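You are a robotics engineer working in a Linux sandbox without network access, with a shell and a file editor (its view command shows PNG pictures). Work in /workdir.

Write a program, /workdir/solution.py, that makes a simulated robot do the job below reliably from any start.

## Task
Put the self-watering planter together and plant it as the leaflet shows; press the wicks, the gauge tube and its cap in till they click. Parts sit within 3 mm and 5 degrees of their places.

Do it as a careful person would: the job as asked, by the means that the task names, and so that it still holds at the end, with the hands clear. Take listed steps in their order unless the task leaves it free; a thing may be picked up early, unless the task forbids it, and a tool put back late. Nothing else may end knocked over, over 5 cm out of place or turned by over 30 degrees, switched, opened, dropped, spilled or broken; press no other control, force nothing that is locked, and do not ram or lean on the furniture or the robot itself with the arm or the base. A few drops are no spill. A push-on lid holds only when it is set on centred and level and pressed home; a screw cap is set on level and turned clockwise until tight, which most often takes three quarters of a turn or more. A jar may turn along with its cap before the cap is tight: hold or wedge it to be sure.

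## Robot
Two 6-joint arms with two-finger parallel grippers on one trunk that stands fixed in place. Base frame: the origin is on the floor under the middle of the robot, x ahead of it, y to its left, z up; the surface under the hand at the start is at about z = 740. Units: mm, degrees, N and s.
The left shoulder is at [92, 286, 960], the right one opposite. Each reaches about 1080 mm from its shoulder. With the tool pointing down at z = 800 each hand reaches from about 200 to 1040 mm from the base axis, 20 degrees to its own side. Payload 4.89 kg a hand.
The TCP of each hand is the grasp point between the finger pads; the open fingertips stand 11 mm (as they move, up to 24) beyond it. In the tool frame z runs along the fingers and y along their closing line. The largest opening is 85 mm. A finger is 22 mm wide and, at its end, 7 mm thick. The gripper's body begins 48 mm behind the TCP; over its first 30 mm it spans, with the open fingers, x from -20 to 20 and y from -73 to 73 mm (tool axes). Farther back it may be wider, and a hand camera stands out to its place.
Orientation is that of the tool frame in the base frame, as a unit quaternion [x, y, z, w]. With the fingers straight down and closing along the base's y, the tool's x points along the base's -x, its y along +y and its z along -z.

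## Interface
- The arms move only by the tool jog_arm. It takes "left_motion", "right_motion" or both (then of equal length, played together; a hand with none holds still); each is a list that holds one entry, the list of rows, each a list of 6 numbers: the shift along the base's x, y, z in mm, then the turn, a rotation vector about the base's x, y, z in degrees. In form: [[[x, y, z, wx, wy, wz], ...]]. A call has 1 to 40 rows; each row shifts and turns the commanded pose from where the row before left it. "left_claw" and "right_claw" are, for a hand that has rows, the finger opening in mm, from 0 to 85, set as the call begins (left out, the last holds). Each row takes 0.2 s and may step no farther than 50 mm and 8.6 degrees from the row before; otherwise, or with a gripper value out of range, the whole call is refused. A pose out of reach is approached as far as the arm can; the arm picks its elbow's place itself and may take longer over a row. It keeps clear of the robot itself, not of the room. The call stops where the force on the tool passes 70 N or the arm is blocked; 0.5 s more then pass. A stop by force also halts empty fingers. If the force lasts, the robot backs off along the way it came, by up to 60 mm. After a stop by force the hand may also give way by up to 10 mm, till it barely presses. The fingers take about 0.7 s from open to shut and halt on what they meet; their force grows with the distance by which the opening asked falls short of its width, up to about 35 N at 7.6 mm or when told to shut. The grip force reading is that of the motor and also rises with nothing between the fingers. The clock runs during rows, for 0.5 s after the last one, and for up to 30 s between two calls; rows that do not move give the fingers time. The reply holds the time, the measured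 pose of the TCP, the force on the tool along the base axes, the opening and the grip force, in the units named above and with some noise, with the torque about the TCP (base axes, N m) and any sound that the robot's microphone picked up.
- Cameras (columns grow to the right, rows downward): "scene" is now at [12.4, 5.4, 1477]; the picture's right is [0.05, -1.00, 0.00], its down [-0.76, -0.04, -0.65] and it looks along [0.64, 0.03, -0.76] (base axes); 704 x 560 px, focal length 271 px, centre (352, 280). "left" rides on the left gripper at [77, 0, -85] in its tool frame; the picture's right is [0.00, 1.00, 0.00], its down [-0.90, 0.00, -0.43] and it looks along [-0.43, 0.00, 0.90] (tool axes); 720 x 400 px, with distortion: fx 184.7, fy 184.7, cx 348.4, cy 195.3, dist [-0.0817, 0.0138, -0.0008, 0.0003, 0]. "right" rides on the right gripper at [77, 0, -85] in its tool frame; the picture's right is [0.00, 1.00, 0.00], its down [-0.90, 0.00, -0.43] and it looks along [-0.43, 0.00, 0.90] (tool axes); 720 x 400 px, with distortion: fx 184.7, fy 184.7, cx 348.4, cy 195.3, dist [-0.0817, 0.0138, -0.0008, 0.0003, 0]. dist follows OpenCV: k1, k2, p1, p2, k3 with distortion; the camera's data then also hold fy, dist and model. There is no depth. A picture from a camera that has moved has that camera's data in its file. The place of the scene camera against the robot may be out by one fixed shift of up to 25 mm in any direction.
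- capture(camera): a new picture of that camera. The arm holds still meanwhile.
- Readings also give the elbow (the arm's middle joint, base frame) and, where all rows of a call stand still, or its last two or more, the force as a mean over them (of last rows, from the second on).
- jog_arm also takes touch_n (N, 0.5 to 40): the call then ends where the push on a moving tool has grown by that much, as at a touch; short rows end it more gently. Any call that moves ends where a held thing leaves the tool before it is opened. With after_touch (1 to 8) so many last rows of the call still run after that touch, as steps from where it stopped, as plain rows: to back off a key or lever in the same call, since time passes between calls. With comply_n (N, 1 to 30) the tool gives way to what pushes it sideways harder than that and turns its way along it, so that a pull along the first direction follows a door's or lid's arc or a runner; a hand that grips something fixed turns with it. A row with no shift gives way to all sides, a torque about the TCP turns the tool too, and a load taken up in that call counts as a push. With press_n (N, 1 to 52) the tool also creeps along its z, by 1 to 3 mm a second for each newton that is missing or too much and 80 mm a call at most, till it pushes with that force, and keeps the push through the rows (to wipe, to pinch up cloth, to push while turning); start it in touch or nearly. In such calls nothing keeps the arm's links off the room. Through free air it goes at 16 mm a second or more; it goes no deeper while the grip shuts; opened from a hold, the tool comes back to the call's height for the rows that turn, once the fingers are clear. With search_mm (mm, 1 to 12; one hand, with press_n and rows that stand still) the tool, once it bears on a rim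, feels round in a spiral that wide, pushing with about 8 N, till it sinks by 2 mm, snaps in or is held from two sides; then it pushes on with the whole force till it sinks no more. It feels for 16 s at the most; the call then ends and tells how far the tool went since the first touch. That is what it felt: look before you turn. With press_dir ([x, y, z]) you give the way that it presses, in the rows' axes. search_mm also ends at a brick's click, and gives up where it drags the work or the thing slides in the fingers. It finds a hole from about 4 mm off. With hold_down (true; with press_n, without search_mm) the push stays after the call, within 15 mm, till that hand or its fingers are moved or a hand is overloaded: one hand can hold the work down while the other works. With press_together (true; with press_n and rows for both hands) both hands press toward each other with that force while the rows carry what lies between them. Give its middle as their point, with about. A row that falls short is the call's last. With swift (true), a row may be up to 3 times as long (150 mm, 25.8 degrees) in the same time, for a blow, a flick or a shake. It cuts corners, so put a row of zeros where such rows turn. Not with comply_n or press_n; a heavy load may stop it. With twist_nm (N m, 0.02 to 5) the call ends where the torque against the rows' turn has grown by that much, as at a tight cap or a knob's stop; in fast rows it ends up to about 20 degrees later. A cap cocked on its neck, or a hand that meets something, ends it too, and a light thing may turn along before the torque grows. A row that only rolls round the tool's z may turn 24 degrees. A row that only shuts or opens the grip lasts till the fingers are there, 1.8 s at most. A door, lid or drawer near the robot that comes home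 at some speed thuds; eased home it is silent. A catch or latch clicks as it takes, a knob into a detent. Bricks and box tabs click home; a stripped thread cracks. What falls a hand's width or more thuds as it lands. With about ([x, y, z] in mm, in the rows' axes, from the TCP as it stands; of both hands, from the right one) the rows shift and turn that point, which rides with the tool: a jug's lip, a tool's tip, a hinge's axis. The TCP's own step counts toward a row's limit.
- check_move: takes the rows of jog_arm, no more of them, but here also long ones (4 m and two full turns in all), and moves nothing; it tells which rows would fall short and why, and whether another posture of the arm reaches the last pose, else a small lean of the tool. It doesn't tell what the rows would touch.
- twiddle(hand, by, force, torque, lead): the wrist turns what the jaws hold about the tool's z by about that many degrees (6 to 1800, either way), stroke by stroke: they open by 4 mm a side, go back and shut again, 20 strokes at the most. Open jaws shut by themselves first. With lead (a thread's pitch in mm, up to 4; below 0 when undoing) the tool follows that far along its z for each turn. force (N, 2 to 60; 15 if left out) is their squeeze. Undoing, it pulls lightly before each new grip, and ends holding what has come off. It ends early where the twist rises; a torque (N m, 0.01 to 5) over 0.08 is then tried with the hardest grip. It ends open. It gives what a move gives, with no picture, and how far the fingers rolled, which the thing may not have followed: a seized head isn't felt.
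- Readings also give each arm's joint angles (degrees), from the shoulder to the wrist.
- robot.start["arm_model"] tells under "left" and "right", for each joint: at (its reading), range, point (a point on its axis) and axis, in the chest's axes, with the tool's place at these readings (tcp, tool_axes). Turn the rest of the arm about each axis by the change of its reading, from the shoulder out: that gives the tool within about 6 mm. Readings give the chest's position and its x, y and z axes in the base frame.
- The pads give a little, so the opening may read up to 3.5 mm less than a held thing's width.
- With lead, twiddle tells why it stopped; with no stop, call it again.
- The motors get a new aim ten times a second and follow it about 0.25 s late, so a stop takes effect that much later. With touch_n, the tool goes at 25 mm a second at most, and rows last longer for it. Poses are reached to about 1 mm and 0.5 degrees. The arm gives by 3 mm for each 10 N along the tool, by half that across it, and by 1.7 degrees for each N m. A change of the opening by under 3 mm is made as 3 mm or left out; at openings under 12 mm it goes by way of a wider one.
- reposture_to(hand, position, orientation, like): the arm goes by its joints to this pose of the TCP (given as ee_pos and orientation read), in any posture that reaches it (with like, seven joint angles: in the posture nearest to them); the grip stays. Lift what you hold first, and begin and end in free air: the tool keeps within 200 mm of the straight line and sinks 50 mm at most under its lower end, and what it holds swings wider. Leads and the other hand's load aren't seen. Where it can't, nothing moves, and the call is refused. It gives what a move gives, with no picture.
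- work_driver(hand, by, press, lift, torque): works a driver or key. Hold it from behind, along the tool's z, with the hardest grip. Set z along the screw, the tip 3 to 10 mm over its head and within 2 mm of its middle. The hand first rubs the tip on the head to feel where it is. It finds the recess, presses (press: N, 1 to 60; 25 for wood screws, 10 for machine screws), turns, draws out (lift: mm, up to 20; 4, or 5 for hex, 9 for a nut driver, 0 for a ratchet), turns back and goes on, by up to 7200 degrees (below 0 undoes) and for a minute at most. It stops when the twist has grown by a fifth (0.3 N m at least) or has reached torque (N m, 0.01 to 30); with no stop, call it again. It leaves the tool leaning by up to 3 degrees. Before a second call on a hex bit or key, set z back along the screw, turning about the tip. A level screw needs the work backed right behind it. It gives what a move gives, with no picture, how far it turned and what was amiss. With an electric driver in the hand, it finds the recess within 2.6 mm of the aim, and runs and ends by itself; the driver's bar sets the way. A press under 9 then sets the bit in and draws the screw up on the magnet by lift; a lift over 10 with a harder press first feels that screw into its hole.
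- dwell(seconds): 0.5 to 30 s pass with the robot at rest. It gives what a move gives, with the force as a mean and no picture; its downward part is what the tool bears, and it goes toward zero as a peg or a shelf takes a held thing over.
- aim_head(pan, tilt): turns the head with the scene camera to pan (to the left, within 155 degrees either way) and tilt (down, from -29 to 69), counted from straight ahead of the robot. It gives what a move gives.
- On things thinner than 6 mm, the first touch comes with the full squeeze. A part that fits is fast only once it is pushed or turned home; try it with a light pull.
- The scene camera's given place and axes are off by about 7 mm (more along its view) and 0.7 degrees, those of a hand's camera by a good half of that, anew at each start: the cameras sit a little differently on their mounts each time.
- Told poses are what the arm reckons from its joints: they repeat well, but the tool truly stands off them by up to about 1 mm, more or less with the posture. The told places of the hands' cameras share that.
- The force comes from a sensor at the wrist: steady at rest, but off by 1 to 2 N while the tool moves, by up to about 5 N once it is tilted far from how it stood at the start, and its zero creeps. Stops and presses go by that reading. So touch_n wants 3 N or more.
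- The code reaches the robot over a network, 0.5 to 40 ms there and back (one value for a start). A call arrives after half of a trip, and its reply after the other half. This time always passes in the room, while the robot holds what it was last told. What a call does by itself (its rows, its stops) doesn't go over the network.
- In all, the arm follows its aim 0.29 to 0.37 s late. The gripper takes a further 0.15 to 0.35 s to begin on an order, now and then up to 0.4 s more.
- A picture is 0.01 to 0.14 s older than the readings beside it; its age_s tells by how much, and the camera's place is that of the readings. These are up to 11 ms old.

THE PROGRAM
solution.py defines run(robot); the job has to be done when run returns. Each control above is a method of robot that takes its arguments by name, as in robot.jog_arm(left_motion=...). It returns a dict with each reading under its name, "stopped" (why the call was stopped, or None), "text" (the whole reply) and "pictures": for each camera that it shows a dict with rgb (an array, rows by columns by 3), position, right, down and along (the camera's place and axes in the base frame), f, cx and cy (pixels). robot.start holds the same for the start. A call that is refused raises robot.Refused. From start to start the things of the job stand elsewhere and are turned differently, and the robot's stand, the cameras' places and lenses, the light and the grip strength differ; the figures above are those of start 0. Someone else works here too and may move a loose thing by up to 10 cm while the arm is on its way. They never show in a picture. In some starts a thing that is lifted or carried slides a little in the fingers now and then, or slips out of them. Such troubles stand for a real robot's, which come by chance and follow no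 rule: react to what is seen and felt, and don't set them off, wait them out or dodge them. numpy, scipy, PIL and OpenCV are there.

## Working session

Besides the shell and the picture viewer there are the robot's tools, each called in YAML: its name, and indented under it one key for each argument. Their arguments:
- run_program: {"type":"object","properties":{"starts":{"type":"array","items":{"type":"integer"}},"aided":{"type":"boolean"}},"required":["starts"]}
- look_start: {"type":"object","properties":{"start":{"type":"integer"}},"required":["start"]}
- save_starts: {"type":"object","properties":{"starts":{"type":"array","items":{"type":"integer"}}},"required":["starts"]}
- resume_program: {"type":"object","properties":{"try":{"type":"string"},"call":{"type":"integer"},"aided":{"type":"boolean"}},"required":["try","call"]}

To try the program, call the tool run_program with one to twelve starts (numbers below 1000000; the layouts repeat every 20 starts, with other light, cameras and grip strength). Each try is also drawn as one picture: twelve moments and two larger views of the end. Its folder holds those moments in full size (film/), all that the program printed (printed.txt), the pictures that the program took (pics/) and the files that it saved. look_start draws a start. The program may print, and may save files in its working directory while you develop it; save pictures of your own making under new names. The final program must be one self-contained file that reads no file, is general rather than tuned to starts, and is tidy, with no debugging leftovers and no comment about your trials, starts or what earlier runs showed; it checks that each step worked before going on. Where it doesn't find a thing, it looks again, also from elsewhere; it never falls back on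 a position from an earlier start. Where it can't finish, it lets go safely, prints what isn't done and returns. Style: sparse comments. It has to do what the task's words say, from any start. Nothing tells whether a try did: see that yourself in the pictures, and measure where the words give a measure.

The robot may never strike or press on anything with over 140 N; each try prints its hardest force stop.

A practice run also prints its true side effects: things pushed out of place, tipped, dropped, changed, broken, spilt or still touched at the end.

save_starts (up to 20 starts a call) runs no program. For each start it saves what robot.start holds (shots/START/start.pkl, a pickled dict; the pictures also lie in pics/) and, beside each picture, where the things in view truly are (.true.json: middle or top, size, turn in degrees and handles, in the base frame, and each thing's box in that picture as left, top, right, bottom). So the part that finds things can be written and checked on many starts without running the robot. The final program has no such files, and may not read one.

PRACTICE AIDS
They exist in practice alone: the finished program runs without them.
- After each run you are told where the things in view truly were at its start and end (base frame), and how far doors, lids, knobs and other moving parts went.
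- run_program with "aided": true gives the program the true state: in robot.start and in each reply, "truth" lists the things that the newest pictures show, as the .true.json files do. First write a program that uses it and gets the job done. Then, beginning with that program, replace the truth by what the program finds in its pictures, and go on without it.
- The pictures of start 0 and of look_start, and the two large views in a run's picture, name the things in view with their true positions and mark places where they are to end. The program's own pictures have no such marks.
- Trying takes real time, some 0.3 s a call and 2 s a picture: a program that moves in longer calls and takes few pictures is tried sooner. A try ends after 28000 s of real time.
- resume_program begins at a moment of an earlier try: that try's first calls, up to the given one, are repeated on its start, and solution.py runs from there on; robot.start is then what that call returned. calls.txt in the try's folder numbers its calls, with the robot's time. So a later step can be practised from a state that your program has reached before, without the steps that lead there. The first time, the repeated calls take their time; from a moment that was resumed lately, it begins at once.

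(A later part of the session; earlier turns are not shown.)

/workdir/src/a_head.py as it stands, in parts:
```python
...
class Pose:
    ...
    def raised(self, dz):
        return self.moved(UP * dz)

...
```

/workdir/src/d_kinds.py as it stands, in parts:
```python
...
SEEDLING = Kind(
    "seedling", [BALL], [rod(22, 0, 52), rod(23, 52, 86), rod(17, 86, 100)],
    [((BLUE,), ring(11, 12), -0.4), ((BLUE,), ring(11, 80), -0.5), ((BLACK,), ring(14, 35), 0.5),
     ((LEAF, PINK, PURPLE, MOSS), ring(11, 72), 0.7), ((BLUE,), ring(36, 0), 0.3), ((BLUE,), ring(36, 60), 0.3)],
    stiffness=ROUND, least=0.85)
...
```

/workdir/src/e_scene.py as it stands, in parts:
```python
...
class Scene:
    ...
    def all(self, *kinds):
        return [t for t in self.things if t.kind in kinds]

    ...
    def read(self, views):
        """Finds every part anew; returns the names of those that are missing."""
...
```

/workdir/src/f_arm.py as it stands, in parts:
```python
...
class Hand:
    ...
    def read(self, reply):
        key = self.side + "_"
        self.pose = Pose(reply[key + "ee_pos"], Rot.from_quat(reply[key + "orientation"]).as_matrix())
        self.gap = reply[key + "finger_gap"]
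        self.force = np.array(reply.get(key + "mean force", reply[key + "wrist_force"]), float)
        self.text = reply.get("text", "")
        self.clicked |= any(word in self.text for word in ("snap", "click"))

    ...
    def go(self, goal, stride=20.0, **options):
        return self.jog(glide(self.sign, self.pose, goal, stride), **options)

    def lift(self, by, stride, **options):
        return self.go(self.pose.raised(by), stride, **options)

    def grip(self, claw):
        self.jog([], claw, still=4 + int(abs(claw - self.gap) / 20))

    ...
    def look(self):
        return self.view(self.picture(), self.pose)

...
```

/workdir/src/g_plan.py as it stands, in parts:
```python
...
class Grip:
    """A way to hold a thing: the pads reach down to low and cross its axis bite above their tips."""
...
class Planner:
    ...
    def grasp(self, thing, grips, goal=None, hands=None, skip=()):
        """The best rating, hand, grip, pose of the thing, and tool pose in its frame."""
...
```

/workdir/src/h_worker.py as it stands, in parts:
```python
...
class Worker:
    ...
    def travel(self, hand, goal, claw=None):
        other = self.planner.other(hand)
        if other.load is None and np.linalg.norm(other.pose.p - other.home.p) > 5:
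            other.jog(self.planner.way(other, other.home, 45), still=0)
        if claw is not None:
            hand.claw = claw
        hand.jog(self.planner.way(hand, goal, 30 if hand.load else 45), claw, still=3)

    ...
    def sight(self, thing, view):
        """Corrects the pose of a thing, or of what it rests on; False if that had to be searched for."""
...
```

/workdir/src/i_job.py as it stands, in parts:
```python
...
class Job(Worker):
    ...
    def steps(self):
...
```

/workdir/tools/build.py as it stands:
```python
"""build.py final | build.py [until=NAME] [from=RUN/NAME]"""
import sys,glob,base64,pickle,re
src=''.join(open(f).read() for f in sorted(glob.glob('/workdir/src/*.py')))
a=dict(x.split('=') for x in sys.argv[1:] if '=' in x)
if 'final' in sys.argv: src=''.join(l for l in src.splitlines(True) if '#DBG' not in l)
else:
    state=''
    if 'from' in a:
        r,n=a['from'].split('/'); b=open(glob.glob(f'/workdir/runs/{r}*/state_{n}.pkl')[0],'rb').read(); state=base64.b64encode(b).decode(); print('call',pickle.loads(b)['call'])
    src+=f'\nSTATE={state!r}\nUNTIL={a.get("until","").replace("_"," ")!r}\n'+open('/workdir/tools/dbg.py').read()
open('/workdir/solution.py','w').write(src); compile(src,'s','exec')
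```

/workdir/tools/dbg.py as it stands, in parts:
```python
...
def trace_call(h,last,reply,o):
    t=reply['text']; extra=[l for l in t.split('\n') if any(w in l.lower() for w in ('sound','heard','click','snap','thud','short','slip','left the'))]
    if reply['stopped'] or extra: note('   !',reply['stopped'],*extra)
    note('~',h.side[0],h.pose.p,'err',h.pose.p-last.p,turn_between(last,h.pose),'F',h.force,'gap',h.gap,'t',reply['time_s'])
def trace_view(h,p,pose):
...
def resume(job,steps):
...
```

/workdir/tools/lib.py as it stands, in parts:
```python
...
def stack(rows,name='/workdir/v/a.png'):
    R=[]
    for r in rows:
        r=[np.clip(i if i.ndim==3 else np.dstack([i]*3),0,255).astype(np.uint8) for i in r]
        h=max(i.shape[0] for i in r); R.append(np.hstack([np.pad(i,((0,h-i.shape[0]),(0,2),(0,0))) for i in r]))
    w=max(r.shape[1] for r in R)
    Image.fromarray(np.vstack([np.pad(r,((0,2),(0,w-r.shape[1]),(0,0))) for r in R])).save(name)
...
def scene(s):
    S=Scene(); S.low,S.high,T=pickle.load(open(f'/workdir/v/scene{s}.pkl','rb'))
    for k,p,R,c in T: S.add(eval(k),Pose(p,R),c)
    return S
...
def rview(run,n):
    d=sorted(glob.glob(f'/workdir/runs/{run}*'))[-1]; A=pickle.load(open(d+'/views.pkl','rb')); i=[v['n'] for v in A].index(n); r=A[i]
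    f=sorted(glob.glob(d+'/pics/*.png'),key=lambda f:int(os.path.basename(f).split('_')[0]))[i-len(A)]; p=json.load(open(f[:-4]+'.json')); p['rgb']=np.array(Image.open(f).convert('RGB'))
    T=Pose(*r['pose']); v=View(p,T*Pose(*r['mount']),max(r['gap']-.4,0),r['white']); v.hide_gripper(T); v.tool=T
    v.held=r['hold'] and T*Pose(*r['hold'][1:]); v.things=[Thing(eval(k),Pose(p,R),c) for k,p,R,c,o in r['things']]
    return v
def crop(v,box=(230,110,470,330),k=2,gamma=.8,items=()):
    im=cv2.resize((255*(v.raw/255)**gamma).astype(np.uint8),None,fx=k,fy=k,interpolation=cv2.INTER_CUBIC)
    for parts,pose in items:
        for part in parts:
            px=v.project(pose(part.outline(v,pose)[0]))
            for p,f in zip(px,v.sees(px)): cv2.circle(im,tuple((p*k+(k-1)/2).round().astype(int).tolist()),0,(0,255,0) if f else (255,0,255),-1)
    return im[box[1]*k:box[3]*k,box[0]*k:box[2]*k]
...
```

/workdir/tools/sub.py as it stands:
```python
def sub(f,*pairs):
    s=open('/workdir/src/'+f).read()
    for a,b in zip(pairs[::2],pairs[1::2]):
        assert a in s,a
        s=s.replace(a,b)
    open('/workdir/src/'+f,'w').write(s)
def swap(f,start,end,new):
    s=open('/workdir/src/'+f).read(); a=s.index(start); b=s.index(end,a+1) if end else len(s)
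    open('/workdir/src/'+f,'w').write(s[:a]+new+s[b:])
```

run_program:
  starts: [10,11,12,13,14]
  aided: true

```text
start 10: the program ran to its end; ended at 793 s after 410 calls; force stops 0; side effects: none; picture: runs/017_start10/film.png
truly, at the start (base frame, mm): stoneware trough middle [594.0, -62.0, 777.0], turned 94.0 degrees; planter deck middle [737.0, 20.0, 752.0], turned -90.0 degrees; gauge float middle [690.0, 359.0, 799.0], turned 175.0 degrees; mesh basket middle [556.0, 296.0, 762.0], turned -179.0 degrees; green shamrock seedling middle [482.0, -13.0, 790.0], turned 162.0 degrees; green plant label middle [749.0, -367.0, 769.0], turned -75.0 degrees; mesh basket middle [461.0, 355.0, 762.0], turned -74.0 degrees; pink cyclamen seedling middle [473.0, -291.0, 792.0], turned 83.0 degrees; pink plant label middle [791.0, -356.0, 769.0], turned -75.0 degrees; mesh basket middle [434.0, 86.0, 762.0], turned 47.0 degrees; purple shamrock seedling middle [382.0, -311.0, 790.0], turned -77.0 degrees; purple plant label middle [771.0, -279.0, 769.0], turned -75.0 degrees; mesh basket middle [554.0, 189.0, 762.0], turned 78.0 degrees; white cyclamen seedling middle [445.0, -96.0, 792.0], turned -79.0 degrees; white plant label middle [729.0, -290.0, 769.0], turned -75.0 degrees; clay wick middle [746.0, 429.0, 764.0], turned 175.0 degrees
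truly, at the end (base frame, mm): stoneware trough middle [594.0, -62.0, 777.0], turned 94.0 degrees; planter deck middle [594.0, -63.0, 818.0], turned 94.0 degrees; gauge float middle [570.0, 87.0, 802.0], turned 155.0 degrees; mesh basket middle [581.0, -53.0, 805.0], turned -134.0 degrees; green shamrock seedling middle [504.0, 76.0, 761.0], turned 13.0 degrees; green plant label middle [749.0, -367.0, 769.0], turned -75.0 degrees; mesh basket middle [592.0, -202.0, 805.0], turned -104.0 degrees; pink cyclamen seedling middle [473.0, -291.0, 792.0], turned 83.0 degrees; pink plant label middle [791.0, -356.0, 769.0], turned -75.0 degrees; mesh basket middle [587.0, -127.0, 805.0], turned 48.0 degrees; purple shamrock seedling middle [382.0, -311.0, 790.0], turned -77.0 degrees; purple plant label middle [771.0, -279.0, 769.0], turned -75.0 degrees; mesh basket middle [575.0, 20.0, 805.0], turned -27.0 degrees; white cyclamen seedling middle [445.0, -96.0, 792.0], turned -79.0 degrees; white plant label middle [729.0, -290.0, 769.0], turned -75.0 degrees; clay wick middle [592.0, -201.0, 767.0], turned -170.0 degrees
Trouble: the right hand stopped: stopped in row 5 (right hand): the held thing left the tool; the commanded pose is now the measured one.
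Trouble: the right hand stopped: stopped in row 5 (right hand): the held thing left the tool; the commanded pose is now the measured one.
Trouble: the green seedling is not to be found.
Not done: green seedling, pink seedling, purple seedling, white seedling, green label, pink label, purple label, white label

start 11: the program ran to its end; ended at 799 s after 418 calls; force stops 0; side effects: sw plant0 broken; picture: runs/017_start11/film.png
truly, at the start (base frame, mm): stoneware trough middle [595.0, 20.0, 777.0], turned -90.0 degrees; planter deck middle [737.0, 20.0, 752.0], turned -90.0 degrees; gauge float middle [727.0, 355.0, 799.0], turned 178.0 degrees; mesh basket middle [483.0, 143.0, 762.0], turned -157.0 degrees; green shamrock seedling middle [458.0, -301.0, 790.0], turned -170.0 degrees; green plant label middle [749.0, -365.0, 769.0], turned -90.0 degrees; mesh basket middle [477.0, 303.0, 762.0], turned -74.0 degrees; pink cyclamen seedling middle [579.0, -255.0, 792.0], turned -52.0 degrees; pink plant label middle [793.0, -366.0, 769.0], turned -90.0 degrees; mesh basket middle [903.0, 315.0, 762.0], turned -107.0 degrees; purple shamrock seedling middle [607.0, -347.0, 790.0], turned -86.0 degrees; purple plant label middle [793.0, -286.0, 769.0], turned -90.0 degrees; mesh basket middle [576.0, 374.0, 762.0], turned 178.0 degrees; white cyclamen seedling middle [472.0, -213.0, 792.0], turned 85.0 degrees; white plant label middle [749.0, -285.0, 769.0], turned -90.0 degrees; clay wick middle [779.0, 428.0, 764.0], turned 178.0 degrees
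truly, at the end (base frame, mm): stoneware trough middle [595.0, 20.0, 777.0], turned -90.0 degrees; planter deck middle [595.0, 20.0, 818.0], turned -90.0 degrees; gauge float middle [607.0, -130.0, 802.0], turned 145.0 degrees; mesh basket middle [608.0, 9.0, 805.0], turned 173.0 degrees; green shamrock seedling middle [387.0, -283.0, 760.0], turned -99.0 degrees; green plant label middle [749.0, -365.0, 769.0], turned -90.0 degrees; mesh basket middle [608.0, -65.0, 805.0], turned -119.0 degrees; pink cyclamen seedling middle [579.0, -255.0, 792.0], turned -52.0 degrees; pink plant label middle [793.0, -366.0, 769.0], turned -90.0 degrees; mesh basket middle [608.0, 158.0, 805.0], turned -121.0 degrees; purple shamrock seedling middle [607.0, -347.0, 790.0], turned -86.0 degrees; purple plant label middle [793.0, -286.0, 769.0], turned -90.0 degrees; mesh basket middle [607.0, 84.0, 805.0], turned 119.0 degrees; white cyclamen seedling middle [472.0, -213.0, 792.0], turned 85.0 degrees; white plant label middle [749.0, -285.0, 769.0], turned -90.0 degrees; clay wick middle [607.0, 10.0, 767.0], turned 0.0 degrees
Trouble: the right hand stopped: stopped in row 5 (right hand): the held thing left the tool; the commanded pose is now the measured one.
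Trouble: the green seedling is not to be found.
Not done: green seedling, pink seedling, purple seedling, white seedling, green label, pink label, purple label, white label

start 12: the program ran to its end; ended at 1015 s after 507 calls; force stops 0; side effects: none; picture: runs/017_start12/film.png
truly, at the start (base frame, mm): stoneware trough middle [461.0, 96.0, 777.0], turned -27.0 degrees; planter deck middle [737.0, 35.0, 752.0], turned -91.0 degrees; gauge float middle [725.0, 345.0, 799.0], turned 180.0 degrees; mesh basket middle [550.0, 282.0, 762.0], turned 180.0 degrees; green shamrock seedling middle [934.0, -280.0, 790.0], turned 82.0 degrees; green plant label middle [728.0, -330.0, 769.0], turned -90.0 degrees; mesh basket middle [562.0, 363.0, 762.0], turned 173.0 degrees; pink cyclamen seedling middle [510.0, -179.0, 792.0], turned -7.0 degrees; pink plant label middle [772.0, -330.0, 769.0], turned -90.0 degrees; mesh basket middle [461.0, 345.0, 762.0], turned -23.0 degrees; purple shamrock seedling middle [401.0, -230.0, 790.0], turned 151.0 degrees; purple plant label middle [772.0, -250.0, 769.0], turned -90.0 degrees; mesh basket middle [655.0, 362.0, 762.0], turned -179.0 degrees; white cyclamen seedling middle [566.0, -256.0, 792.0], turned -24.0 degrees; white plant label middle [728.0, -250.0, 769.0], turned -90.0 degrees; clay wick middle [775.0, 420.0, 764.0], turned 180.0 degrees
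truly, at the end (base frame, mm): stoneware trough middle [461.0, 96.0, 777.0], turned -27.0 degrees; planter deck middle [461.0, 97.0, 818.0], turned -27.0 degrees; gauge float middle [599.0, 38.0, 802.0], turned 150.0 degrees; mesh basket middle [542.0, 69.0, 805.0], turned 105.0 degrees; green shamrock seedling middle [344.0, 171.0, 837.0], turned 124.0 degrees; green plant label middle [559.0, -80.0, 742.0], turned -55.0 degrees; mesh basket middle [410.0, 137.0, 805.0], turned 68.0 degrees; pink cyclamen seedling middle [411.0, 135.0, 839.0], turned -7.0 degrees; pink plant label middle [772.0, -330.0, 769.0], turned -90.0 degrees; mesh basket middle [345.0, 172.0, 805.0], turned -8.0 degrees; purple shamrock seedling middle [475.0, 102.0, 837.0], turned 151.0 degrees; purple plant label middle [772.0, -250.0, 769.0], turned -90.0 degrees; mesh basket middle [476.0, 103.0, 805.0], turned 106.0 degrees; white cyclamen seedling middle [542.0, 68.0, 839.0], turned -8.0 degrees; white plant label middle [728.0, -250.0, 769.0], turned -90.0 degrees; clay wick middle [410.0, 136.0, 767.0], turned -57.0 degrees
Trouble: the green label slipped out of the fingers.
Trouble: the green label is not to be found.
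Not done: green label, pink label, purple label, white label

start 13: the program ran to its end; ended at 1083 s after 517 calls; force stops 0; side effects: none; picture: runs/017_start13/film.png
truly, at the start (base frame, mm): stoneware trough middle [645.0, 20.0, 777.0], turned -90.0 degrees; planter deck middle [779.0, -5.0, 752.0], turned -88.0 degrees; gauge float middle [775.0, 345.0, 799.0], turned 180.0 degrees; mesh basket middle [522.0, -76.0, 762.0], turned -11.0 degrees; green shamrock seedling middle [1009.0, -320.0, 790.0], turned 101.0 degrees; green plant label middle [771.0, -377.0, 769.0], turned -75.0 degrees; mesh basket middle [520.0, 288.0, 762.0], turned -131.0 degrees; pink cyclamen seedling middle [504.0, -200.0, 792.0], turned 60.0 degrees; pink plant label middle [813.0, -366.0, 769.0], turned -75.0 degrees; mesh basket middle [534.0, 186.0, 762.0], turned -149.0 degrees; purple shamrock seedling middle [408.0, -80.0, 790.0], turned -140.0 degrees; purple plant label middle [792.0, -288.0, 769.0], turned -75.0 degrees; mesh basket middle [614.0, 400.0, 762.0], turned -48.0 degrees; white cyclamen seedling middle [517.0, -324.0, 792.0], turned -77.0 degrees; white plant label middle [750.0, -300.0, 769.0], turned -75.0 degrees; clay wick middle [621.0, 322.0, 746.0], turned 101.0 degrees
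truly, at the end (base frame, mm): stoneware trough middle [645.0, 20.0, 777.0], turned -90.0 degrees; planter deck middle [646.0, 20.0, 818.0], turned -90.0 degrees; gauge float middle [657.0, -130.0, 802.0], turned 125.0 degrees; mesh basket middle [658.0, 10.0, 805.0], turned 4.0 degrees; green shamrock seedling middle [658.0, 158.0, 837.0], turned 131.0 degrees; green plant label middle [607.0, 158.0, 839.0], turned -90.0 degrees; mesh basket middle [658.0, -64.0, 805.0], turned -176.0 degrees; pink cyclamen seedling middle [659.0, 84.0, 839.0], turned 90.0 degrees; pink plant label middle [606.0, 84.0, 839.0], turned -89.0 degrees; mesh basket middle [658.0, 83.0, 805.0], turned -89.0 degrees; purple shamrock seedling middle [659.0, 10.0, 837.0], turned -125.0 degrees; purple plant label middle [606.0, 10.0, 839.0], turned -91.0 degrees; mesh basket middle [658.0, 158.0, 805.0], turned -78.0 degrees; white cyclamen seedling middle [657.0, -66.0, 839.0], turned -31.0 degrees; white plant label middle [607.0, -64.0, 839.0], turned -90.0 degrees; clay wick middle [657.0, 10.0, 767.0], turned 2.0 degrees

start 14: the program ran to its end; ended at 378 s after 191 calls; force stops 0; side effects: none; picture: runs/017_start14/film.png
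truly, at the start (base frame, mm): stoneware trough middle [678.0, 32.0, 777.0], turned 92.0 degrees; planter deck middle [841.0, 35.0, 752.0], turned -91.0 degrees; gauge float middle [817.0, 398.0, 799.0], turned -176.0 degrees; mesh basket middle [619.0, 280.0, 762.0], turned 106.0 degrees; green shamrock seedling middle [722.0, -298.0, 790.0], turned -160.0 degrees; green plant label middle [823.0, -328.0, 769.0], turned -85.0 degrees; mesh basket middle [576.0, 383.0, 762.0], turned -26.0 degrees; pink cyclamen seedling middle [505.0, -62.0, 792.0], turned 71.0 degrees; pink plant label middle [867.0, -324.0, 769.0], turned -85.0 degrees; mesh basket middle [707.0, 305.0, 762.0], turned -6.0 degrees; purple shamrock seedling middle [1000.0, -172.0, 790.0], turned -158.0 degrees; purple plant label middle [860.0, -244.0, 769.0], turned -85.0 degrees; mesh basket middle [684.0, 419.0, 762.0], turned -124.0 degrees; white cyclamen seedling middle [739.0, -221.0, 792.0], turned 54.0 degrees; white plant label middle [816.0, -248.0, 769.0], turned -85.0 degrees; clay wick middle [862.0, 477.0, 764.0], turned -176.0 degrees
truly, at the end (base frame, mm): stoneware trough middle [678.0, 32.0, 777.0], turned 92.0 degrees; planter deck middle [841.0, 35.0, 752.0], turned -91.0 degrees; gauge float middle [817.0, 398.0, 799.0], turned -176.0 degrees; mesh basket middle [619.0, 280.0, 762.0], turned 106.0 degrees; green shamrock seedling middle [722.0, -298.0, 790.0], turned -160.0 degrees; green plant label middle [823.0, -328.0, 769.0], turned -85.0 degrees; mesh basket middle [576.0, 383.0, 762.0], turned -26.0 degrees; pink cyclamen seedling middle [505.0, -62.0, 792.0], turned 71.0 degrees; pink plant label middle [867.0, -324.0, 769.0], turned -85.0 degrees; mesh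 basket middle [707.0, 305.0, 762.0], turned -6.0 degrees; purple shamrock seedling middle [1000.0, -172.0, 790.0], turned -158.0 degrees; purple plant label middle [860.0, -244.0, 769.0], turned -85.0 degrees; mesh basket middle [684.0, 419.0, 762.0], turned -124.0 degrees; white cyclamen seedling middle [739.0, -221.0, 792.0], turned 54.0 degrees; white plant label middle [816.0, -248.0, 769.0], turned -85.0 degrees; clay wick middle [670.0, -107.0, 767.0], turned 169.0 degrees
Trouble: no free way for the left hand.
Trouble: no free way for the left hand.
Trouble: no free way for the left hand.
Trouble: no free way for the left hand.
Not done: wick 4, deck, tube, float, cap, basket 1, basket 2, basket 3, basket 4, green seedling, pink seedling, purple seedling, white seedling, green label, pink label, purple label, white label
```

```bash
cd /workdir; N=14 python tools/odd.py 017 | cut -c1-200; for s in 10 11 12; do echo; grep -B9 -A3 "left the tool" runs/017_start$s/log.txt | cut -c1-150 | head -15; done
```

```text
# 017_start10 calls 410 snap 15 12 17 15 20 19 Trouble: the right hand stopped: stopped in row 5 (right hand): the held thing left the tool; the commanded pose is now the measured one.
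Trouble: the right han
   [green seedling] 368 ! stopped in row 5 (right hand): the held thing left the tool stopped in row 5 (right hand): the held thing left the tool
   368 TROUBLE the right hand stopped: stopped in row 5 (right hand): the held thing left the tool
   369 take green seedling [481 -13.7 740] right score 11.78 yaw [0 0 0] 30.00
   370 ! None heard: thud
   371 T off green seedling [481 -13.7 790] [22 -10.3 0] tilt 0
   371 see green seedling q 0.05 by [0 0.1 0] -0.00
   377 found again green seedling [502.3 -25.5 740] [481 -13.7 740] -30.00
   377 take green seedling [502.3 -25.5 740] right score 11.75 yaw [0 0 0] 0.00
   383 ! stopped in row 5 (right hand): the held thing left the tool stopped in row 5 (right hand): the held thing left the tool
   383 TROUBLE the right hand stopped: stopped in row 5 (right hand): the held thing left the tool
   384 take green seedling [502.4 -25.3 740] right score 11.75 yaw [0 0 0] 0.00
   386 T off green seedling [502.4 -25.3 790] [1.6 101.3 -29] tilt 85
   386 see green seedling q 0.02 by [0 0 0] -0.00
   410 TROUBLE the green seedling is not to be found
# 017_start11 calls 418 snap 16 15 16 15 24 26 Trouble: the right hand stopped: stopped in row 5 (right hand): the held thing left the tool; the commanded pose is now the measured one.
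Trouble: the green see
   [wick 2] 83 found again wick [361.8 199.7 740] [362 200 740] 0.02
   87 take wick [361.6 199.9 740] left score 13.02 yaw [0 0 0] 75.55
   [green seedling] 391 ! stopped in row 5 (right hand): the held thing left the tool stopped in row 5 (right hand): the held thing left the tool
   391 TROUBLE the right hand stopped: stopped in row 5 (right hand): the held thing left the tool
   392 take green seedling [459.5 -301.6 740] right score 11.74 yaw [0 0 0] 30.00
   393 ! None heard: thud
   394 T off green seedling [459.5 -301.6 790] [-70.5 33.6 -29] tilt 85
   394 see green seedling q 0.00 by [0 0 0] -0.00
   396 T off green seedling [459.5 -301.6 790] [-72.5 19.6 -30] tilt 85
   418 TROUBLE the green seedling is not to be found
# 017_start12 calls 507 snap 15 17 13 14 11 4 24 Trouble: the green label slipped out of the fingers.
Trouble: the green label is not to be found.
Not done: green label, pink label, purple label, white label
   [wick 2] 66 see wick q 0.00 by [0 0 0] 0.00
   72 found again wick [893.2 415.6 740] [852.4 383.4 740] -3.40
   72 take wick [893.2 415.6 740] left score 13.29 yaw [0 0 0] 73.99
   [wick 4] 175 found again wick [515.2 486.7 740] [512 485 740] -0.26
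   179 take wick [515.3 486.7 740] left score 13.03 yaw [0 0 0] -60.01
   [cap] 294 held cap q 0.52 [1.7 0.1 1.1] [0 0.6 0] gap 29.60
   300 press False -0.20 [0.1 0.4 4.8]
   307 push [-0.1 -0.2 -3.8] [0.5 0.4 0.7]
   [white seedling] 473 badge 0.43
   [green label] 482 ! stopped in row 13 (right hand): the held thing left the tool heard: thud stopped in row 13 (right hand): the held thing left the tool
   482 TROUBLE the green label slipped out of the fingers
   485 T off green label [492.7 -48.2 900.3] [66.3 -31.8 -158.3] tilt 90
   507 TROUBLE the green label is not to be found
# 017_start13 calls 517 snap 15 15 15 16 24 28 
   [purple seedling] 411 T held purple seedling [-2 1 0.4] tilt 1 yaw -170.12
   [white seedling] 431 held white seedling q 0.72 [1.8 0.7 0.3] [0 2.1 0] gap 42.30
   441 badge 0.41
# 017_start14 calls 191 snap 14 13 15 Trouble: no free way for the left hand.
Trouble: no free way for the left hand.
Trouble: no free way for the left hand.
Trouble: no free way for the left hand.
   [wick 2] 83 found again wick [505.8 197.1 740] [506 200 740] -0.27
   87 take wick [505.5 197.1 740] left score 13.95 yaw [0 0 0] -15.60
   [wick 3] 149 found again wick [503.4 201.7 740] [506 200 740] -0.16
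   153 take wick [503 201.8 740] left score 13.02 yaw [0 0 0] 75.67
   [wick 4] 191 TROUBLE no free way for the left hand
   191 TROUBLE no free way for the left hand
   191 TROUBLE no free way for the left hand
   191 TROUBLE no free way for the left hand

361 take green seedling [480.7 -12.3 740.0] right score 11.78 yaw [0.0 -0.0 0.0] 30.00
362 ~ l [339.5 380.7 1089.6] err [-0.5 0.7 -0.4] [-0.3 0.1 0.1] F [-0.3 0.4 -1.3] gap 66.00 t 726.60
363 ~ r [479.6 -12.4 887.7] err [-1.1 -0.1 -0.2] [0.0 -0.1 -0.1] F [1.3 0.4 0.1] gap 63.20 t 729.70
364 ~ view 364
364   see green seedling q 0.91 by [0.1 -1.2 -0.0] -0.00
365 ~ r [481.1 -13.6 875.9] err [0.3 -0.1 -0.0] [0.0 -0.1 -0.1] F [0.9 0.2 0.1] gap 63.20 t 731.20
366 ~ view 366
366   see green seedling q 0.93 by [0.1 -0.2 0.0] 0.00
367 ~ r [481.7 -13.7 803.7] err [0.7 -0.0 0.8] [0.0 0.4 -0.1] F [0.4 0.6 0.1] gap 63.20 t 736.00
368    ! stopped in row 5 (right hand): the held thing left the tool; the commanded pose is now the measured one stopped in row 5 (right hand): the he
368 ~ r [481.6 -13.7 804.0] err [-0.1 0.0 0.3] [0.1 0.0 -0.0] F [0.2 0.6 0.5] gap 39.40 t 738.20
368 TROUBLE the right hand stopped: stopped in row 5 (right hand): the held thing left the tool; the commanded pose is now the measured one
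369 ~ r [481.7 -13.9 915.0] err [0.1 -0.2 1.0] [-0.0 0.1 0.0] F [1.0 0.7 -0.8] gap 40.10 t 742.00
369 take green seedling [481.0 -13.7 740.0] right score 11.78 yaw [0.0 -0.0 0.0] 30.00
370    ! None heard: thud

384 take green seedling [458.9 -302.0 740.0] right score 11.74 yaw [0.0 -0.0 0.0] 30.00
385 ~ l [339.7 378.9 1090.8] err [-0.3 -1.1 0.8] [-0.1 -0.2 0.1] F [0.4 1.0 -0.3] gap 65.50 t 753.50
386 ~ r [459.0 -301.7 888.0] err [0.1 0.3 0.1] [-0.4 0.1 -0.1] F [0.4 0.1 -0.1] gap 63.30 t 755.90
387 ~ view 387
387   see green seedling q 0.80 by [0.3 0.4 0.0] 0.00
388 ~ r [460.1 -301.9 876.2] err [0.9 -0.3 0.3] [-0.0 0.1 -0.1] F [0.1 -0.1 0.2] gap 63.30 t 757.60
389 ~ view 389
389   see green seedling q 0.78 by [0.3 0.0 0.0] 0.00
390 ~ r [459.7 -301.8 801.2] err [0.2 -0.2 -1.7] [0.1 -0.3 0.4] F [0.0 0.1 0.4] gap 63.30 t 762.40
391    ! stopped in row 5 (right hand): the held thing left the tool; the commanded pose is now the measured one stopped in row 5 (right hand): the he
391 ~ r [459.6 -301.8 801.0] err [-0.1 0.0 -0.2] [-0.1 -0.0 -0.0] F [-0.1 0.1 0.8] gap 38.90 t 764.90
391 TROUBLE the right hand stopped: stopped in row 5 (right hand): the held thing left the tool; the commanded pose is now the measured one
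392 ~ r [459.3 -301.8 911.6] err [-0.3 0.0 0.6] [-0.0 -0.0 -0.0] F [-0.8 -0.0 -1.0] gap 38.90 t 768.70
392 take green seedling [459.5 -301.6 740.0] right score 11.74 yaw [0.0 -0.0 0.0] 30.00
393    ! None heard: thud

476 ~ r [727.8 -330.8 829.3] err [-0.1 -0.7 0.2] [-0.1 0.1 -0.2] F [0.6 -1.0 0.7] gap 18.00 t 974.50
477 ~ view 477
477   see label rack q 0.74 by [-0.2 -0.2 -0.0] -0.07
478 ~ r [728.0 -329.9 805.8] err [0.3 0.4 -0.3] [-0.1 0.1 -0.1] F [0.6 -0.2 0.6] gap 18.00 t 976.90
479 ~ r [728.0 -329.9 805.9] err [0.0 0.0 0.1] [0.0 0.0 0.0] F [0.5 -0.1 0.8] gap 4.10 t 978.80
479   gap 4.10 force [0.5 -0.1 0.8] off [0.4 0.3 0.2]
480 ~ r [727.7 -329.8 826.1] err [-0.3 0.1 0.2] [-0.0 0.0 -0.0] F [0.3 -0.5 0.4] gap 4.10 t 980.50
481 ~ r [727.9 -329.8 891.0] err [0.2 0.0 -0.1] [-0.0 0.0 -0.0] F [0.1 -0.3 -0.2] gap 4.10 t 982.60
481 bring green label score 9.91 [-0.1 -0.0 0.0] -27.55
482    ! stopped in row 13 (right hand): the held thing left the tool; the commanded pose is now the measured one heard: thud stopped in row 13 (right
482 ~ r [492.5 -47.8 937.2] err [141.2 -168.1 -27.7] [0.2 -0.2 -23.4] F [0.4 0.1 0.1] gap 0.00 t 985.80
482 TROUBLE the green label slipped out of the fingers
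483 ~ r [492.0 -47.8 940.3] err [-0.5 0.0 0.3] [0.2 0.2 0.0] F [0.4 -0.3 -0.1] gap 0.00 t 987.10
```

```bash
cd /workdir; for d in runs/013* runs/014_start0 runs/016* runs/017*; do echo $(basename $d) $(grep -A9 "take .* seedling" $d/log.txt | grep -E "^[0-9]+   gap" | awk '{print $3}') '|' $(grep -A9 "take basket" $d/log.txt | grep -E "^[0-9]+   gap" | awk '{print $3}'); done; sed -n 366,372p runs/017_start10/calls.txt | cut -c1-400; ls runs/017_start10 | head -8; grep -A16 "^295 " runs/017_start12/log.txt | cut -c1-150
```

```text
013_start13 42.00 42.30 42.30 | 58.80 57.00
014_start0 42.00 41.60 | 58.80 58.00 58.80 58.40
016_start4 41.60 41.20 41.20 | 58.70 58.70
016_start5 |
016_start6 41.50 41.20 43.10 | 58.30 58.90 58.90 58.30
016_start7 41.30 42.50 42.00 | 58.30 58.80 58.80 58.30
016_start8 |
016_start9 40.70 41.40 42.90 | 58.10 57.40 58.90 57.80
017_start10 | 58.80 57.50
017_start11 | 57.40 57.40 58.50 57.40
017_start12 41.10 40.80 40.80 | 58.50 58.50 58.80 58.80
017_start13 42.00 41.60 42.30 | 58.80 57.00
017_start14 |
366 731.2 s capture
367 736.0 s jog_arm
368 738.2 s jog_arm
369 742.0 s jog_arm
370 744.0 s jog_arm
371 744.1 s capture
372 745.7 s jog_arm
calls.txt
film
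film.png
log.txt
pics
printed.txt
solution.py
state_basket_1.pkl
295 ~ l [599.4 37.8 918.4] err [-0.2 -0.2 0.2] [-0.1 0.0 -0.2] F [0.3 -0.5 -0.2] gap 29.60 t 585.70
296 ~ view 296
296   held cap q 0.49 [1.6 0.1 1.4] [-0.0 0.3 0.0] gap 29.60
296   see trough q 0.92 by [0.1 0.1 -0.0] -0.04
297 ~ l [600.2 38.0 897.1] err [0.5 0.1 -0.1] [-0.1 0.0 -0.1] F [0.2 0.0 0.3] gap 29.60 t 587.90
298 ~ l [599.2 37.6 894.7] err [-0.5 -0.3 0.5] [0.2 0.1 0.2] F [0.3 -0.0 -0.1] gap 29.60 t 589.20
298   over [-0.5 -0.3 17.5] [0.2 0.1 0.2] [0.3 -0.0 -0.1]
299 ~ l [599.8 37.4 874.7] err [0.1 -0.5 -1.0] [0.2 0.1 0.2] F [0.6 0.2 0.3] gap 29.60 t 594.30
299   lower False [0.1 -0.5 -2.5] [0.6 0.2 0.3]
300 ~ l [600.0 37.2 874.5] err [0.2 -0.2 1.8] [-0.0 -0.1 -0.0] F [0.1 0.4 4.8] gap 29.60 t 596.00
300   press False -0.20 [0.1 0.4 4.8]
301 ~ l [599.9 37.6 874.5] err [-0.1 0.4 -1.8] [0.0 0.1 0.0] F [0.5 -0.1 1.6] gap 29.60 t 597.30
302 ~ l [599.8 37.7 874.6] err [-0.1 0.1 0.1] [-0.5 0.0 0.0] F [0.4 0.1 0.4] gap 38.40 t 599.20
303 ~ l [599.7 37.8 889.0] err [-0.1 0.1 -0.6] [-0.0 -0.1 0.0] F [0.3 -0.1 -0.3] gap 38.40 t 600.70
304 ~ l [599.4 37.9 944.8] err [-0.3 0.1 0.8] [0.0 0.1 -0.0] F [-0.1 0.2 -0.3] gap 38.40 t 602.80
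305 ~ l [599.6 37.8 939.6] err [-0.1 -0.0 0.1] [0.3 -0.1 -0.1] F [0.1 -0.0 -0.1] gap 6.50 t 604.40
306 ~ l [599.3 38.0 901.5] err [-0.4 0.2 -0.0] [-0.1 -0.1 -0.1] F [0.2 -0.0 -0.1] gap 6.50 t 606.70
```

```bash
cd /workdir; export OMP_NUM_THREADS=1; python - <<'E'
exec(open('tools/lib.py').read())
R=[]
for run,ns in (('017_start10',(366,371,386)),('017_start11',(389,394,396))):
    R.append([crop(rview(run,n),(200,70,500,330),1) for n in ns])
R[0].append(crop(rview('017_start12',485),(200,70,500,330),1))
stack(R)
E
```

```text
(no output)
```

View /workdir/v/a.png

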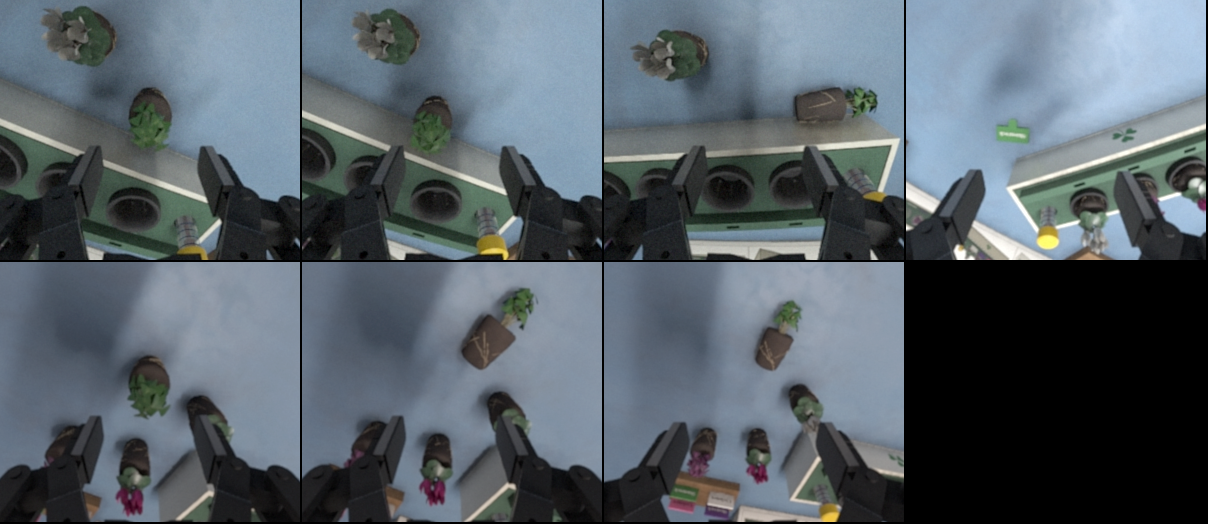

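```bash
cd /workdir; cat > solution.py <<'E'
import numpy as np
Z=[0.]*6
def run(robot):
    def j(claw=None,rows=None):
        k={} if claw is None else {'right_claw':claw}
        r=robot.jog_arm(right_motion=[rows or [Z]*5],**k)
        print(claw,r['right_finger_gap'],r['right_gripper_force'],r['right_ee_pos'][2],r['stopped'] and r['stopped'][:60])
    for c in (48,45,42,39,50,41,50,40,63,39):
        j(c)
    j(); j(63)
E
```

```text
(no output)
```

resume_program:
  try: "017_start11"
  call: 390

```text
start 11: the program ran to its end; ended at 786 s after 12 calls; force stops 0; side effects: sw plant0 broken; picture: runs/018_start11/film.png
truly, at the start (base frame, mm): stoneware trough middle [595.0, 20.0, 777.0], turned -90.0 degrees; planter deck middle [737.0, 20.0, 752.0], turned -90.0 degrees; gauge float middle [727.0, 355.0, 799.0], turned 178.0 degrees; mesh basket middle [483.0, 143.0, 762.0], turned -157.0 degrees; green shamrock seedling middle [458.0, -301.0, 790.0], turned -170.0 degrees; green plant label middle [749.0, -365.0, 769.0], turned -90.0 degrees; mesh basket middle [477.0, 303.0, 762.0], turned -74.0 degrees; pink cyclamen seedling middle [579.0, -255.0, 792.0], turned -52.0 degrees; pink plant label middle [793.0, -366.0, 769.0], turned -90.0 degrees; mesh basket middle [903.0, 315.0, 762.0], turned -107.0 degrees; purple shamrock seedling middle [607.0, -347.0, 790.0], turned -86.0 degrees; purple plant label middle [793.0, -286.0, 769.0], turned -90.0 degrees; mesh basket middle [576.0, 374.0, 762.0], turned 178.0 degrees; white cyclamen seedling middle [472.0, -213.0, 792.0], turned 85.0 degrees; white plant label middle [749.0, -285.0, 769.0], turned -90.0 degrees; clay wick middle [779.0, 428.0, 764.0], turned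 178.0 degrees
truly, at the end (base frame, mm): stoneware trough middle [595.0, 20.0, 777.0], turned -90.0 degrees; planter deck middle [595.0, 20.0, 818.0], turned -90.0 degrees; gauge float middle [607.0, -130.0, 802.0], turned 145.0 degrees; mesh basket middle [608.0, 9.0, 805.0], turned 173.0 degrees; green shamrock seedling middle [459.0, -302.0, 790.0], turned -170.0 degrees; green plant label middle [749.0, -365.0, 769.0], turned -90.0 degrees; mesh basket middle [608.0, -65.0, 805.0], turned -119.0 degrees; pink cyclamen seedling middle [579.0, -255.0, 792.0], turned -52.0 degrees; pink plant label middle [793.0, -366.0, 769.0], turned -90.0 degrees; mesh basket middle [608.0, 158.0, 805.0], turned -121.0 degrees; purple shamrock seedling middle [607.0, -347.0, 790.0], turned -86.0 degrees; purple plant label middle [793.0, -286.0, 769.0], turned -90.0 degrees; mesh basket middle [607.0, 84.0, 805.0], turned 119.0 degrees; white cyclamen seedling middle [472.0, -213.0, 792.0], turned 85.0 degrees; white plant label middle [749.0, -285.0, 769.0], turned -90.0 degrees; clay wick middle [607.0, 10.0, 767.0], turned 0.0 degrees
48 48.1 0.1 801.3 None
45 45.1 0.1 801.3 None
42 42.5 1.1 801.3 None
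39 39.2 0.2 801.3 stopped in row 5 (right hand): the held thing left the tool;
50 50.0 0.1 801.3 None
41 41.1 0.0 801.3 None
50 50.0 0.1 801.3 None
40 40.0 0.1 801.3 None
63 63.3 0.1 801.3 None
39 39.2 0.1 801.3 None
None 39.2 0.1 801.3 None
63 63.3 0.1 801.3 None
```

```bash
cd /workdir; cat > solution.py <<'E'
import numpy as np
Z=[0.]*6
def run(robot):
    def j(claw=None,rows=None):
        k={} if claw is None else {'right_claw':claw}
        r=robot.jog_arm(right_motion=[rows or [Z]*5],**k)
        return r['right_finger_gap'],r['right_gripper_force'],r['stopped'] and 'LEFT'
    for c in (44,43,42.5,42,41.5,41,40.5,40):
        j(c+5); a=j(c); b=j(); print(c,a,b)
        if a[2]: break
    j(63)
E
```

```text
(no output)
```

resume_program:
  try: "017_start11"
  call: 390

```text
start 11: the program ran to its end; ended at 809 s after 25 calls; force stops 0; side effects: none; picture: runs/019_start11/film.png
truly, at the start (base frame, mm): stoneware trough middle [595.0, 20.0, 777.0], turned -90.0 degrees; planter deck middle [737.0, 20.0, 752.0], turned -90.0 degrees; gauge float middle [727.0, 355.0, 799.0], turned 178.0 degrees; mesh basket middle [483.0, 143.0, 762.0], turned -157.0 degrees; green shamrock seedling middle [458.0, -301.0, 790.0], turned -170.0 degrees; green plant label middle [749.0, -365.0, 769.0], turned -90.0 degrees; mesh basket middle [477.0, 303.0, 762.0], turned -74.0 degrees; pink cyclamen seedling middle [579.0, -255.0, 792.0], turned -52.0 degrees; pink plant label middle [793.0, -366.0, 769.0], turned -90.0 degrees; mesh basket middle [903.0, 315.0, 762.0], turned -107.0 degrees; purple shamrock seedling middle [607.0, -347.0, 790.0], turned -86.0 degrees; purple plant label middle [793.0, -286.0, 769.0], turned -90.0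 degrees; mesh basket middle [576.0, 374.0, 762.0], turned 178.0 degrees; white cyclamen seedling middle [472.0, -213.0, 792.0], turned 85.0 degrees; white plant label middle [749.0, -285.0, 769.0], turned -90.0 degrees; clay wick middle [779.0, 428.0, 764.0], turned 178.0 degrees
truly, at the end (base frame, mm): stoneware trough middle [595.0, 20.0, 777.0], turned -90.0 degrees; planter deck middle [595.0, 20.0, 818.0], turned -90.0 degrees; gauge float middle [607.0, -130.0, 802.0], turned 145.0 degrees; mesh basket middle [608.0, 9.0, 805.0], turned 173.0 degrees; green shamrock seedling middle [459.0, -302.0, 790.0], turned -170.0 degrees; green plant label middle [749.0, -365.0, 769.0], turned -90.0 degrees; mesh basket middle [608.0, -65.0, 805.0], turned -119.0 degrees; pink cyclamen seedling middle [579.0, -255.0, 792.0], turned -52.0 degrees; pink plant label middle [793.0, -366.0, 769.0], turned -90.0 degrees; mesh basket middle [608.0, 158.0, 805.0], turned -121.0 degrees; purple shamrock seedling middle [607.0, -347.0, 790.0], turned -86.0 degrees; purple plant label middle [793.0, -286.0, 769.0], turned -90.0 degrees; mesh basket middle [607.0, 84.0, 805.0], turned 119.0 degrees; white cyclamen seedling middle [472.0, -213.0, 792.0], turned 85.0 degrees; white plant label middle [749.0, -285.0, 769.0], turned -90.0 degrees; gauge tube middle [607.0, -130.0, 806.0], turned 133.0 degrees
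44 (44.0, 0.1, None) (44.0, 0.1, None)
43 (43.3, 0.0, None) (43.3, 0.1, None)
42.5 (43.3, 0.0, None) (43.3, 0.2, None)
42 (42.5, 0.6, None) (42.5, 0.2, None)
41.5 (42.2, 1.7, None) (42.2, 1.7, None)
41 (42.2, 2.3, None) (42.2, 2.6, None)
40.5 (41.1, 5.4, None) (41.1, 5.4, None)
40 (41.4, 4.0, None) (41.4, 4.6, None)
```

```bash
cd /workdir; export OMP_NUM_THREADS=1; python - <<'E'
exec(open('tools/lib.py').read())
a=[crop(rview('017_start11',389),(310,150,390,240),4,.6),crop(rview('017_start11',394),(350,85,440,185),4,.6),crop(rview('017_start10',386),(385,140,485,210),4,.6)]
stack([a])
E
grep -E "^38[0-5] " runs/017_start10/log.txt | cut -c1-130
```

```text
380 ~ r [501.7 -26.0 876.7] err [-1.0 -0.8 0.8] [-0.1 -0.2 -0.1] F [0.8 0.3 0.2] gap 63.20 t 754.20
381 ~ view 381
381   see green seedling q 0.94 by [-0.3 -0.0 -0.0] 0.00
382 ~ r [502.4 -26.0 802.1] err [-0.0 -0.7 -0.8] [0.3 0.2 -0.1] F [0.6 0.2 0.3] gap 63.20 t 759.00
383    ! stopped in row 5 (right hand): the held thing left the tool; the commanded pose is now the measured one stopped in row 5 
383 ~ r [502.4 -26.0 801.8] err [0.0 0.0 -0.3] [0.0 0.1 0.0] F [0.6 0.3 1.0] gap 40.10 t 761.10
383 TROUBLE the right hand stopped: stopped in row 5 (right hand): the held thing left the tool; the commanded pose is now the mea
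384 ~ r [502.2 -26.1 912.4] err [-0.2 -0.1 0.6] [0.0 0.0 -0.0] F [0.6 -0.1 -0.8] gap 40.10 t 765.00
384 take green seedling [502.4 -25.3 740.0] right score 11.75 yaw [0.0 -0.0 0.0] 0.00
385 ~ r [502.3 -25.2 888.1] err [-0.1 0.1 0.2] [-0.2 -0.2 -0.1] F [0.6 0.6 -0.3] gap 63.20 t 766.90
```

View /workdir/v/a.png

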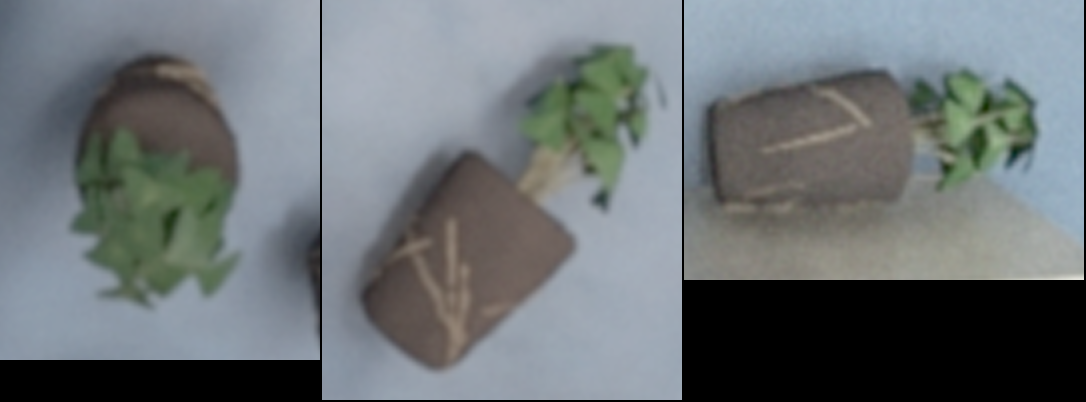

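```bash
cd /workdir; python - <<'E'
exec(open('tools/sub.py').read())
sub('f_arm.py','''        self.gap = reply[key + "finger_gap"]
''','''        self.gap, self.squeeze = reply[key + "finger_gap"], reply[key + "gripper_force"]
''')
s=open('tools/dbg.py').read().replace("'gap',h.gap,'t'","'gap',h.gap,h.squeeze,'t'"); open('tools/dbg.py','w').write(s)
E
python tools/build.py from=017_start11/green_seedling; cat >> solution.py <<'E'

def run(robot):
    job=Job(robot); resume(job,job.steps())
    for colour in ('green','pink'):
        t=next(t for t in job.scene.all(SEEDLING) if t.colour==colour)
        for low,tilts in ((41,(0,)),(58,(0,)),(40,(42,-42)),(26,(42,-42)),(12,(42,-42))):
            g=Grip(43,low,6,20,tilts=tilts)
            score,hand,g,t.pose,tool=job.planner.grasp(t,[g],hands=[job.hands[1]])
            if score<-10: print('skip',score); continue
            job.travel(hand,(t.pose*tool).raised(100),63); job.sight(t,hand.look())
            hand.go((t.pose*tool).raised(60),12)
            if hand.go(t.pose*tool,4,touch_n=4): print('touch')
            out=[]
            for c in range(47,30,-1):
                hand.grip(c+4); hand.grip(c)
                if hand.squeeze>.45: out.append((c,hand.gap,hand.squeeze))
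                if hand.squeeze>2.2: break
            print(colour,low,tilts[0],out)
            hand.grip(63); hand.lift(100,10)
E
```

```text
call 384
```

resume_program:
  try: "017_start11"
  call: 384

```text
start 11: the program crashed; ended at 782 s after 19 calls; force stops 0; side effects: sw plant0 broken; picture: runs/020_start11/film.png
truly, at the start (base frame, mm): stoneware trough middle [595.0, 20.0, 777.0], turned -90.0 degrees; planter deck middle [737.0, 20.0, 752.0], turned -90.0 degrees; gauge float middle [727.0, 355.0, 799.0], turned 178.0 degrees; mesh basket middle [483.0, 143.0, 762.0], turned -157.0 degrees; green shamrock seedling middle [458.0, -301.0, 790.0], turned -170.0 degrees; green plant label middle [749.0, -365.0, 769.0], turned -90.0 degrees; mesh basket middle [477.0, 303.0, 762.0], turned -74.0 degrees; pink cyclamen seedling middle [579.0, -255.0, 792.0], turned -52.0 degrees; pink plant label middle [793.0, -366.0, 769.0], turned -90.0 degrees; mesh basket middle [903.0, 315.0, 762.0], turned -107.0 degrees; purple shamrock seedling middle [607.0, -347.0, 790.0], turned -86.0 degrees; purple plant label middle [793.0, -286.0, 769.0], turned -90.0 degrees; mesh basket middle [576.0, 374.0, 762.0], turned 178.0 degrees; white cyclamen seedling middle [472.0, -213.0, 792.0], turned 85.0 degrees; white plant label middle [749.0, -285.0, 769.0], turned -90.0 degrees; clay wick middle [779.0, 428.0, 764.0], turned 178.0 degrees
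truly, at the end (base frame, mm): stoneware trough middle [595.0, 20.0, 777.0], turned -90.0 degrees; planter deck middle [595.0, 20.0, 818.0], turned -90.0 degrees; gauge float middle [607.0, -130.0, 802.0], turned 145.0 degrees; mesh basket middle [608.0, 9.0, 805.0], turned 173.0 degrees; green shamrock seedling middle [458.0, -301.0, 790.0], turned -170.0 degrees; green plant label middle [749.0, -365.0, 769.0], turned -90.0 degrees; mesh basket middle [608.0, -65.0, 805.0], turned -119.0 degrees; pink cyclamen seedling middle [579.0, -255.0, 792.0], turned -52.0 degrees; pink plant label middle [793.0, -366.0, 769.0], turned -90.0 degrees; mesh basket middle [608.0, 158.0, 805.0], turned -121.0 degrees; purple plant label middle [793.0, -286.0, 769.0], turned -90.0 degrees; mesh basket middle [607.0, 84.0, 805.0], turned 119.0 degrees; white cyclamen seedling middle [472.0, -213.0, 792.0], turned 85.0 degrees; white plant label middle [749.0, -285.0, 769.0], turned -90.0 degrees; clay wick middle [607.0, 10.0, 767.0], turned 0.0 degrees; clay wick middle [607.0, -64.0, 767.0], turned -2.0 degrees
Traceback (most recent call last):
  File "solution.py", line 1515, in run
    hand.grip(c+4); hand.grip(c)
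                    ~~~~~~~~~^^^
  File "solution.py", line 902, in grip
    self.jog([], claw, still=4 + int(abs(claw - self.gap) / 20))
    ~~~~~~~~^^^^^^^^^^^^^^^^^^^^^^^^^^^^^^^^^^^^^^^^^^^^^^^^^^^^
  File "solution.py", line 892, in jog
    raise Trouble(f"the {self.side} hand stopped: {reply['stopped'] or 'out of reach'}")
<run_path>.Trouble: the right hand stopped: stopped in row 4 (right hand): the held thing left the tool; the commanded pose is now the measured one
```

```bash
cd /workdir; cut -c1-175 runs/020_start11/log.txt | sed 's/err.*F/F/' | tail -22
```

```text
385 ~ l [340.3 379.0 1090.7] F [0.3 0.7 -0.7] gap 65.50 0.00 t 753.20
386 ~ r [459.4 -302.1 902.6] F [0.6 0.1 -0.5] gap 63.30 0.10 t 755.50
387 ~ view 387
387   see green seedling q 0.79 by [0.3 0.5 0.0] 0.00
388 ~ r [458.4 -301.6 863.6] F [0.1 -0.2 -0.1] gap 63.30 0.00 t 757.30
389 ~ r [459.0 -301.7 802.4] F [-0.4 0.3 -0.0] gap 63.30 0.00 t 761.50
390 ~ r [459.1 -301.7 802.5] F [-0.5 0.3 0.1] gap 51.10 0.00 t 763.30
391 ~ r [459.0 -301.7 802.4] F [-0.5 0.3 0.1] gap 47.40 0.10 t 764.70
392 ~ r [459.1 -301.7 802.5] F [-0.5 0.3 0.1] gap 50.00 0.20 t 766.10
393 ~ r [459.0 -301.7 802.4] F [-0.5 0.3 0.1] gap 45.90 0.00 t 767.50
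394 ~ r [459.0 -301.7 802.4] F [-0.6 0.3 0.1] gap 49.20 0.00 t 769.00
395 ~ r [459.1 -301.7 802.5] F [-0.6 0.3 0.1] gap 45.10 0.00 t 770.40
396 ~ r [459.0 -301.7 802.4] F [-0.6 0.3 0.1] gap 48.10 0.10 t 771.80
397 ~ r [459.1 -301.7 802.5] F [-0.6 0.3 0.1] gap 44.00 0.10 t 773.20
398 ~ r [459.0 -301.7 802.5] F [-0.6 0.3 0.1] gap 47.40 0.10 t 774.60
399 ~ r [459.0 -301.7 802.5] F [-0.6 0.3 0.1] gap 43.30 0.10 t 776.00
400 ~ r [459.1 -301.7 802.5] F [-0.6 0.3 0.1] gap 45.90 0.00 t 777.50
401 ~ r [459.0 -301.7 802.5] F [-0.6 0.3 0.2] gap 42.50 0.80 t 778.90
402 ~ r [459.0 -301.7 802.5] F [-0.6 0.3 0.2] gap 45.10 0.20 t 780.30
403    ! stopped in row 4 (right hand): the held thing left the tool; the commanded pose is now the measured one stopped in row 4 (right hand): the held thing left the tool; t
403 ~ r [459.0 -301.7 802.0] F [-0.6 0.3 1.0] gap 42.20 0.00 t 782.20
```

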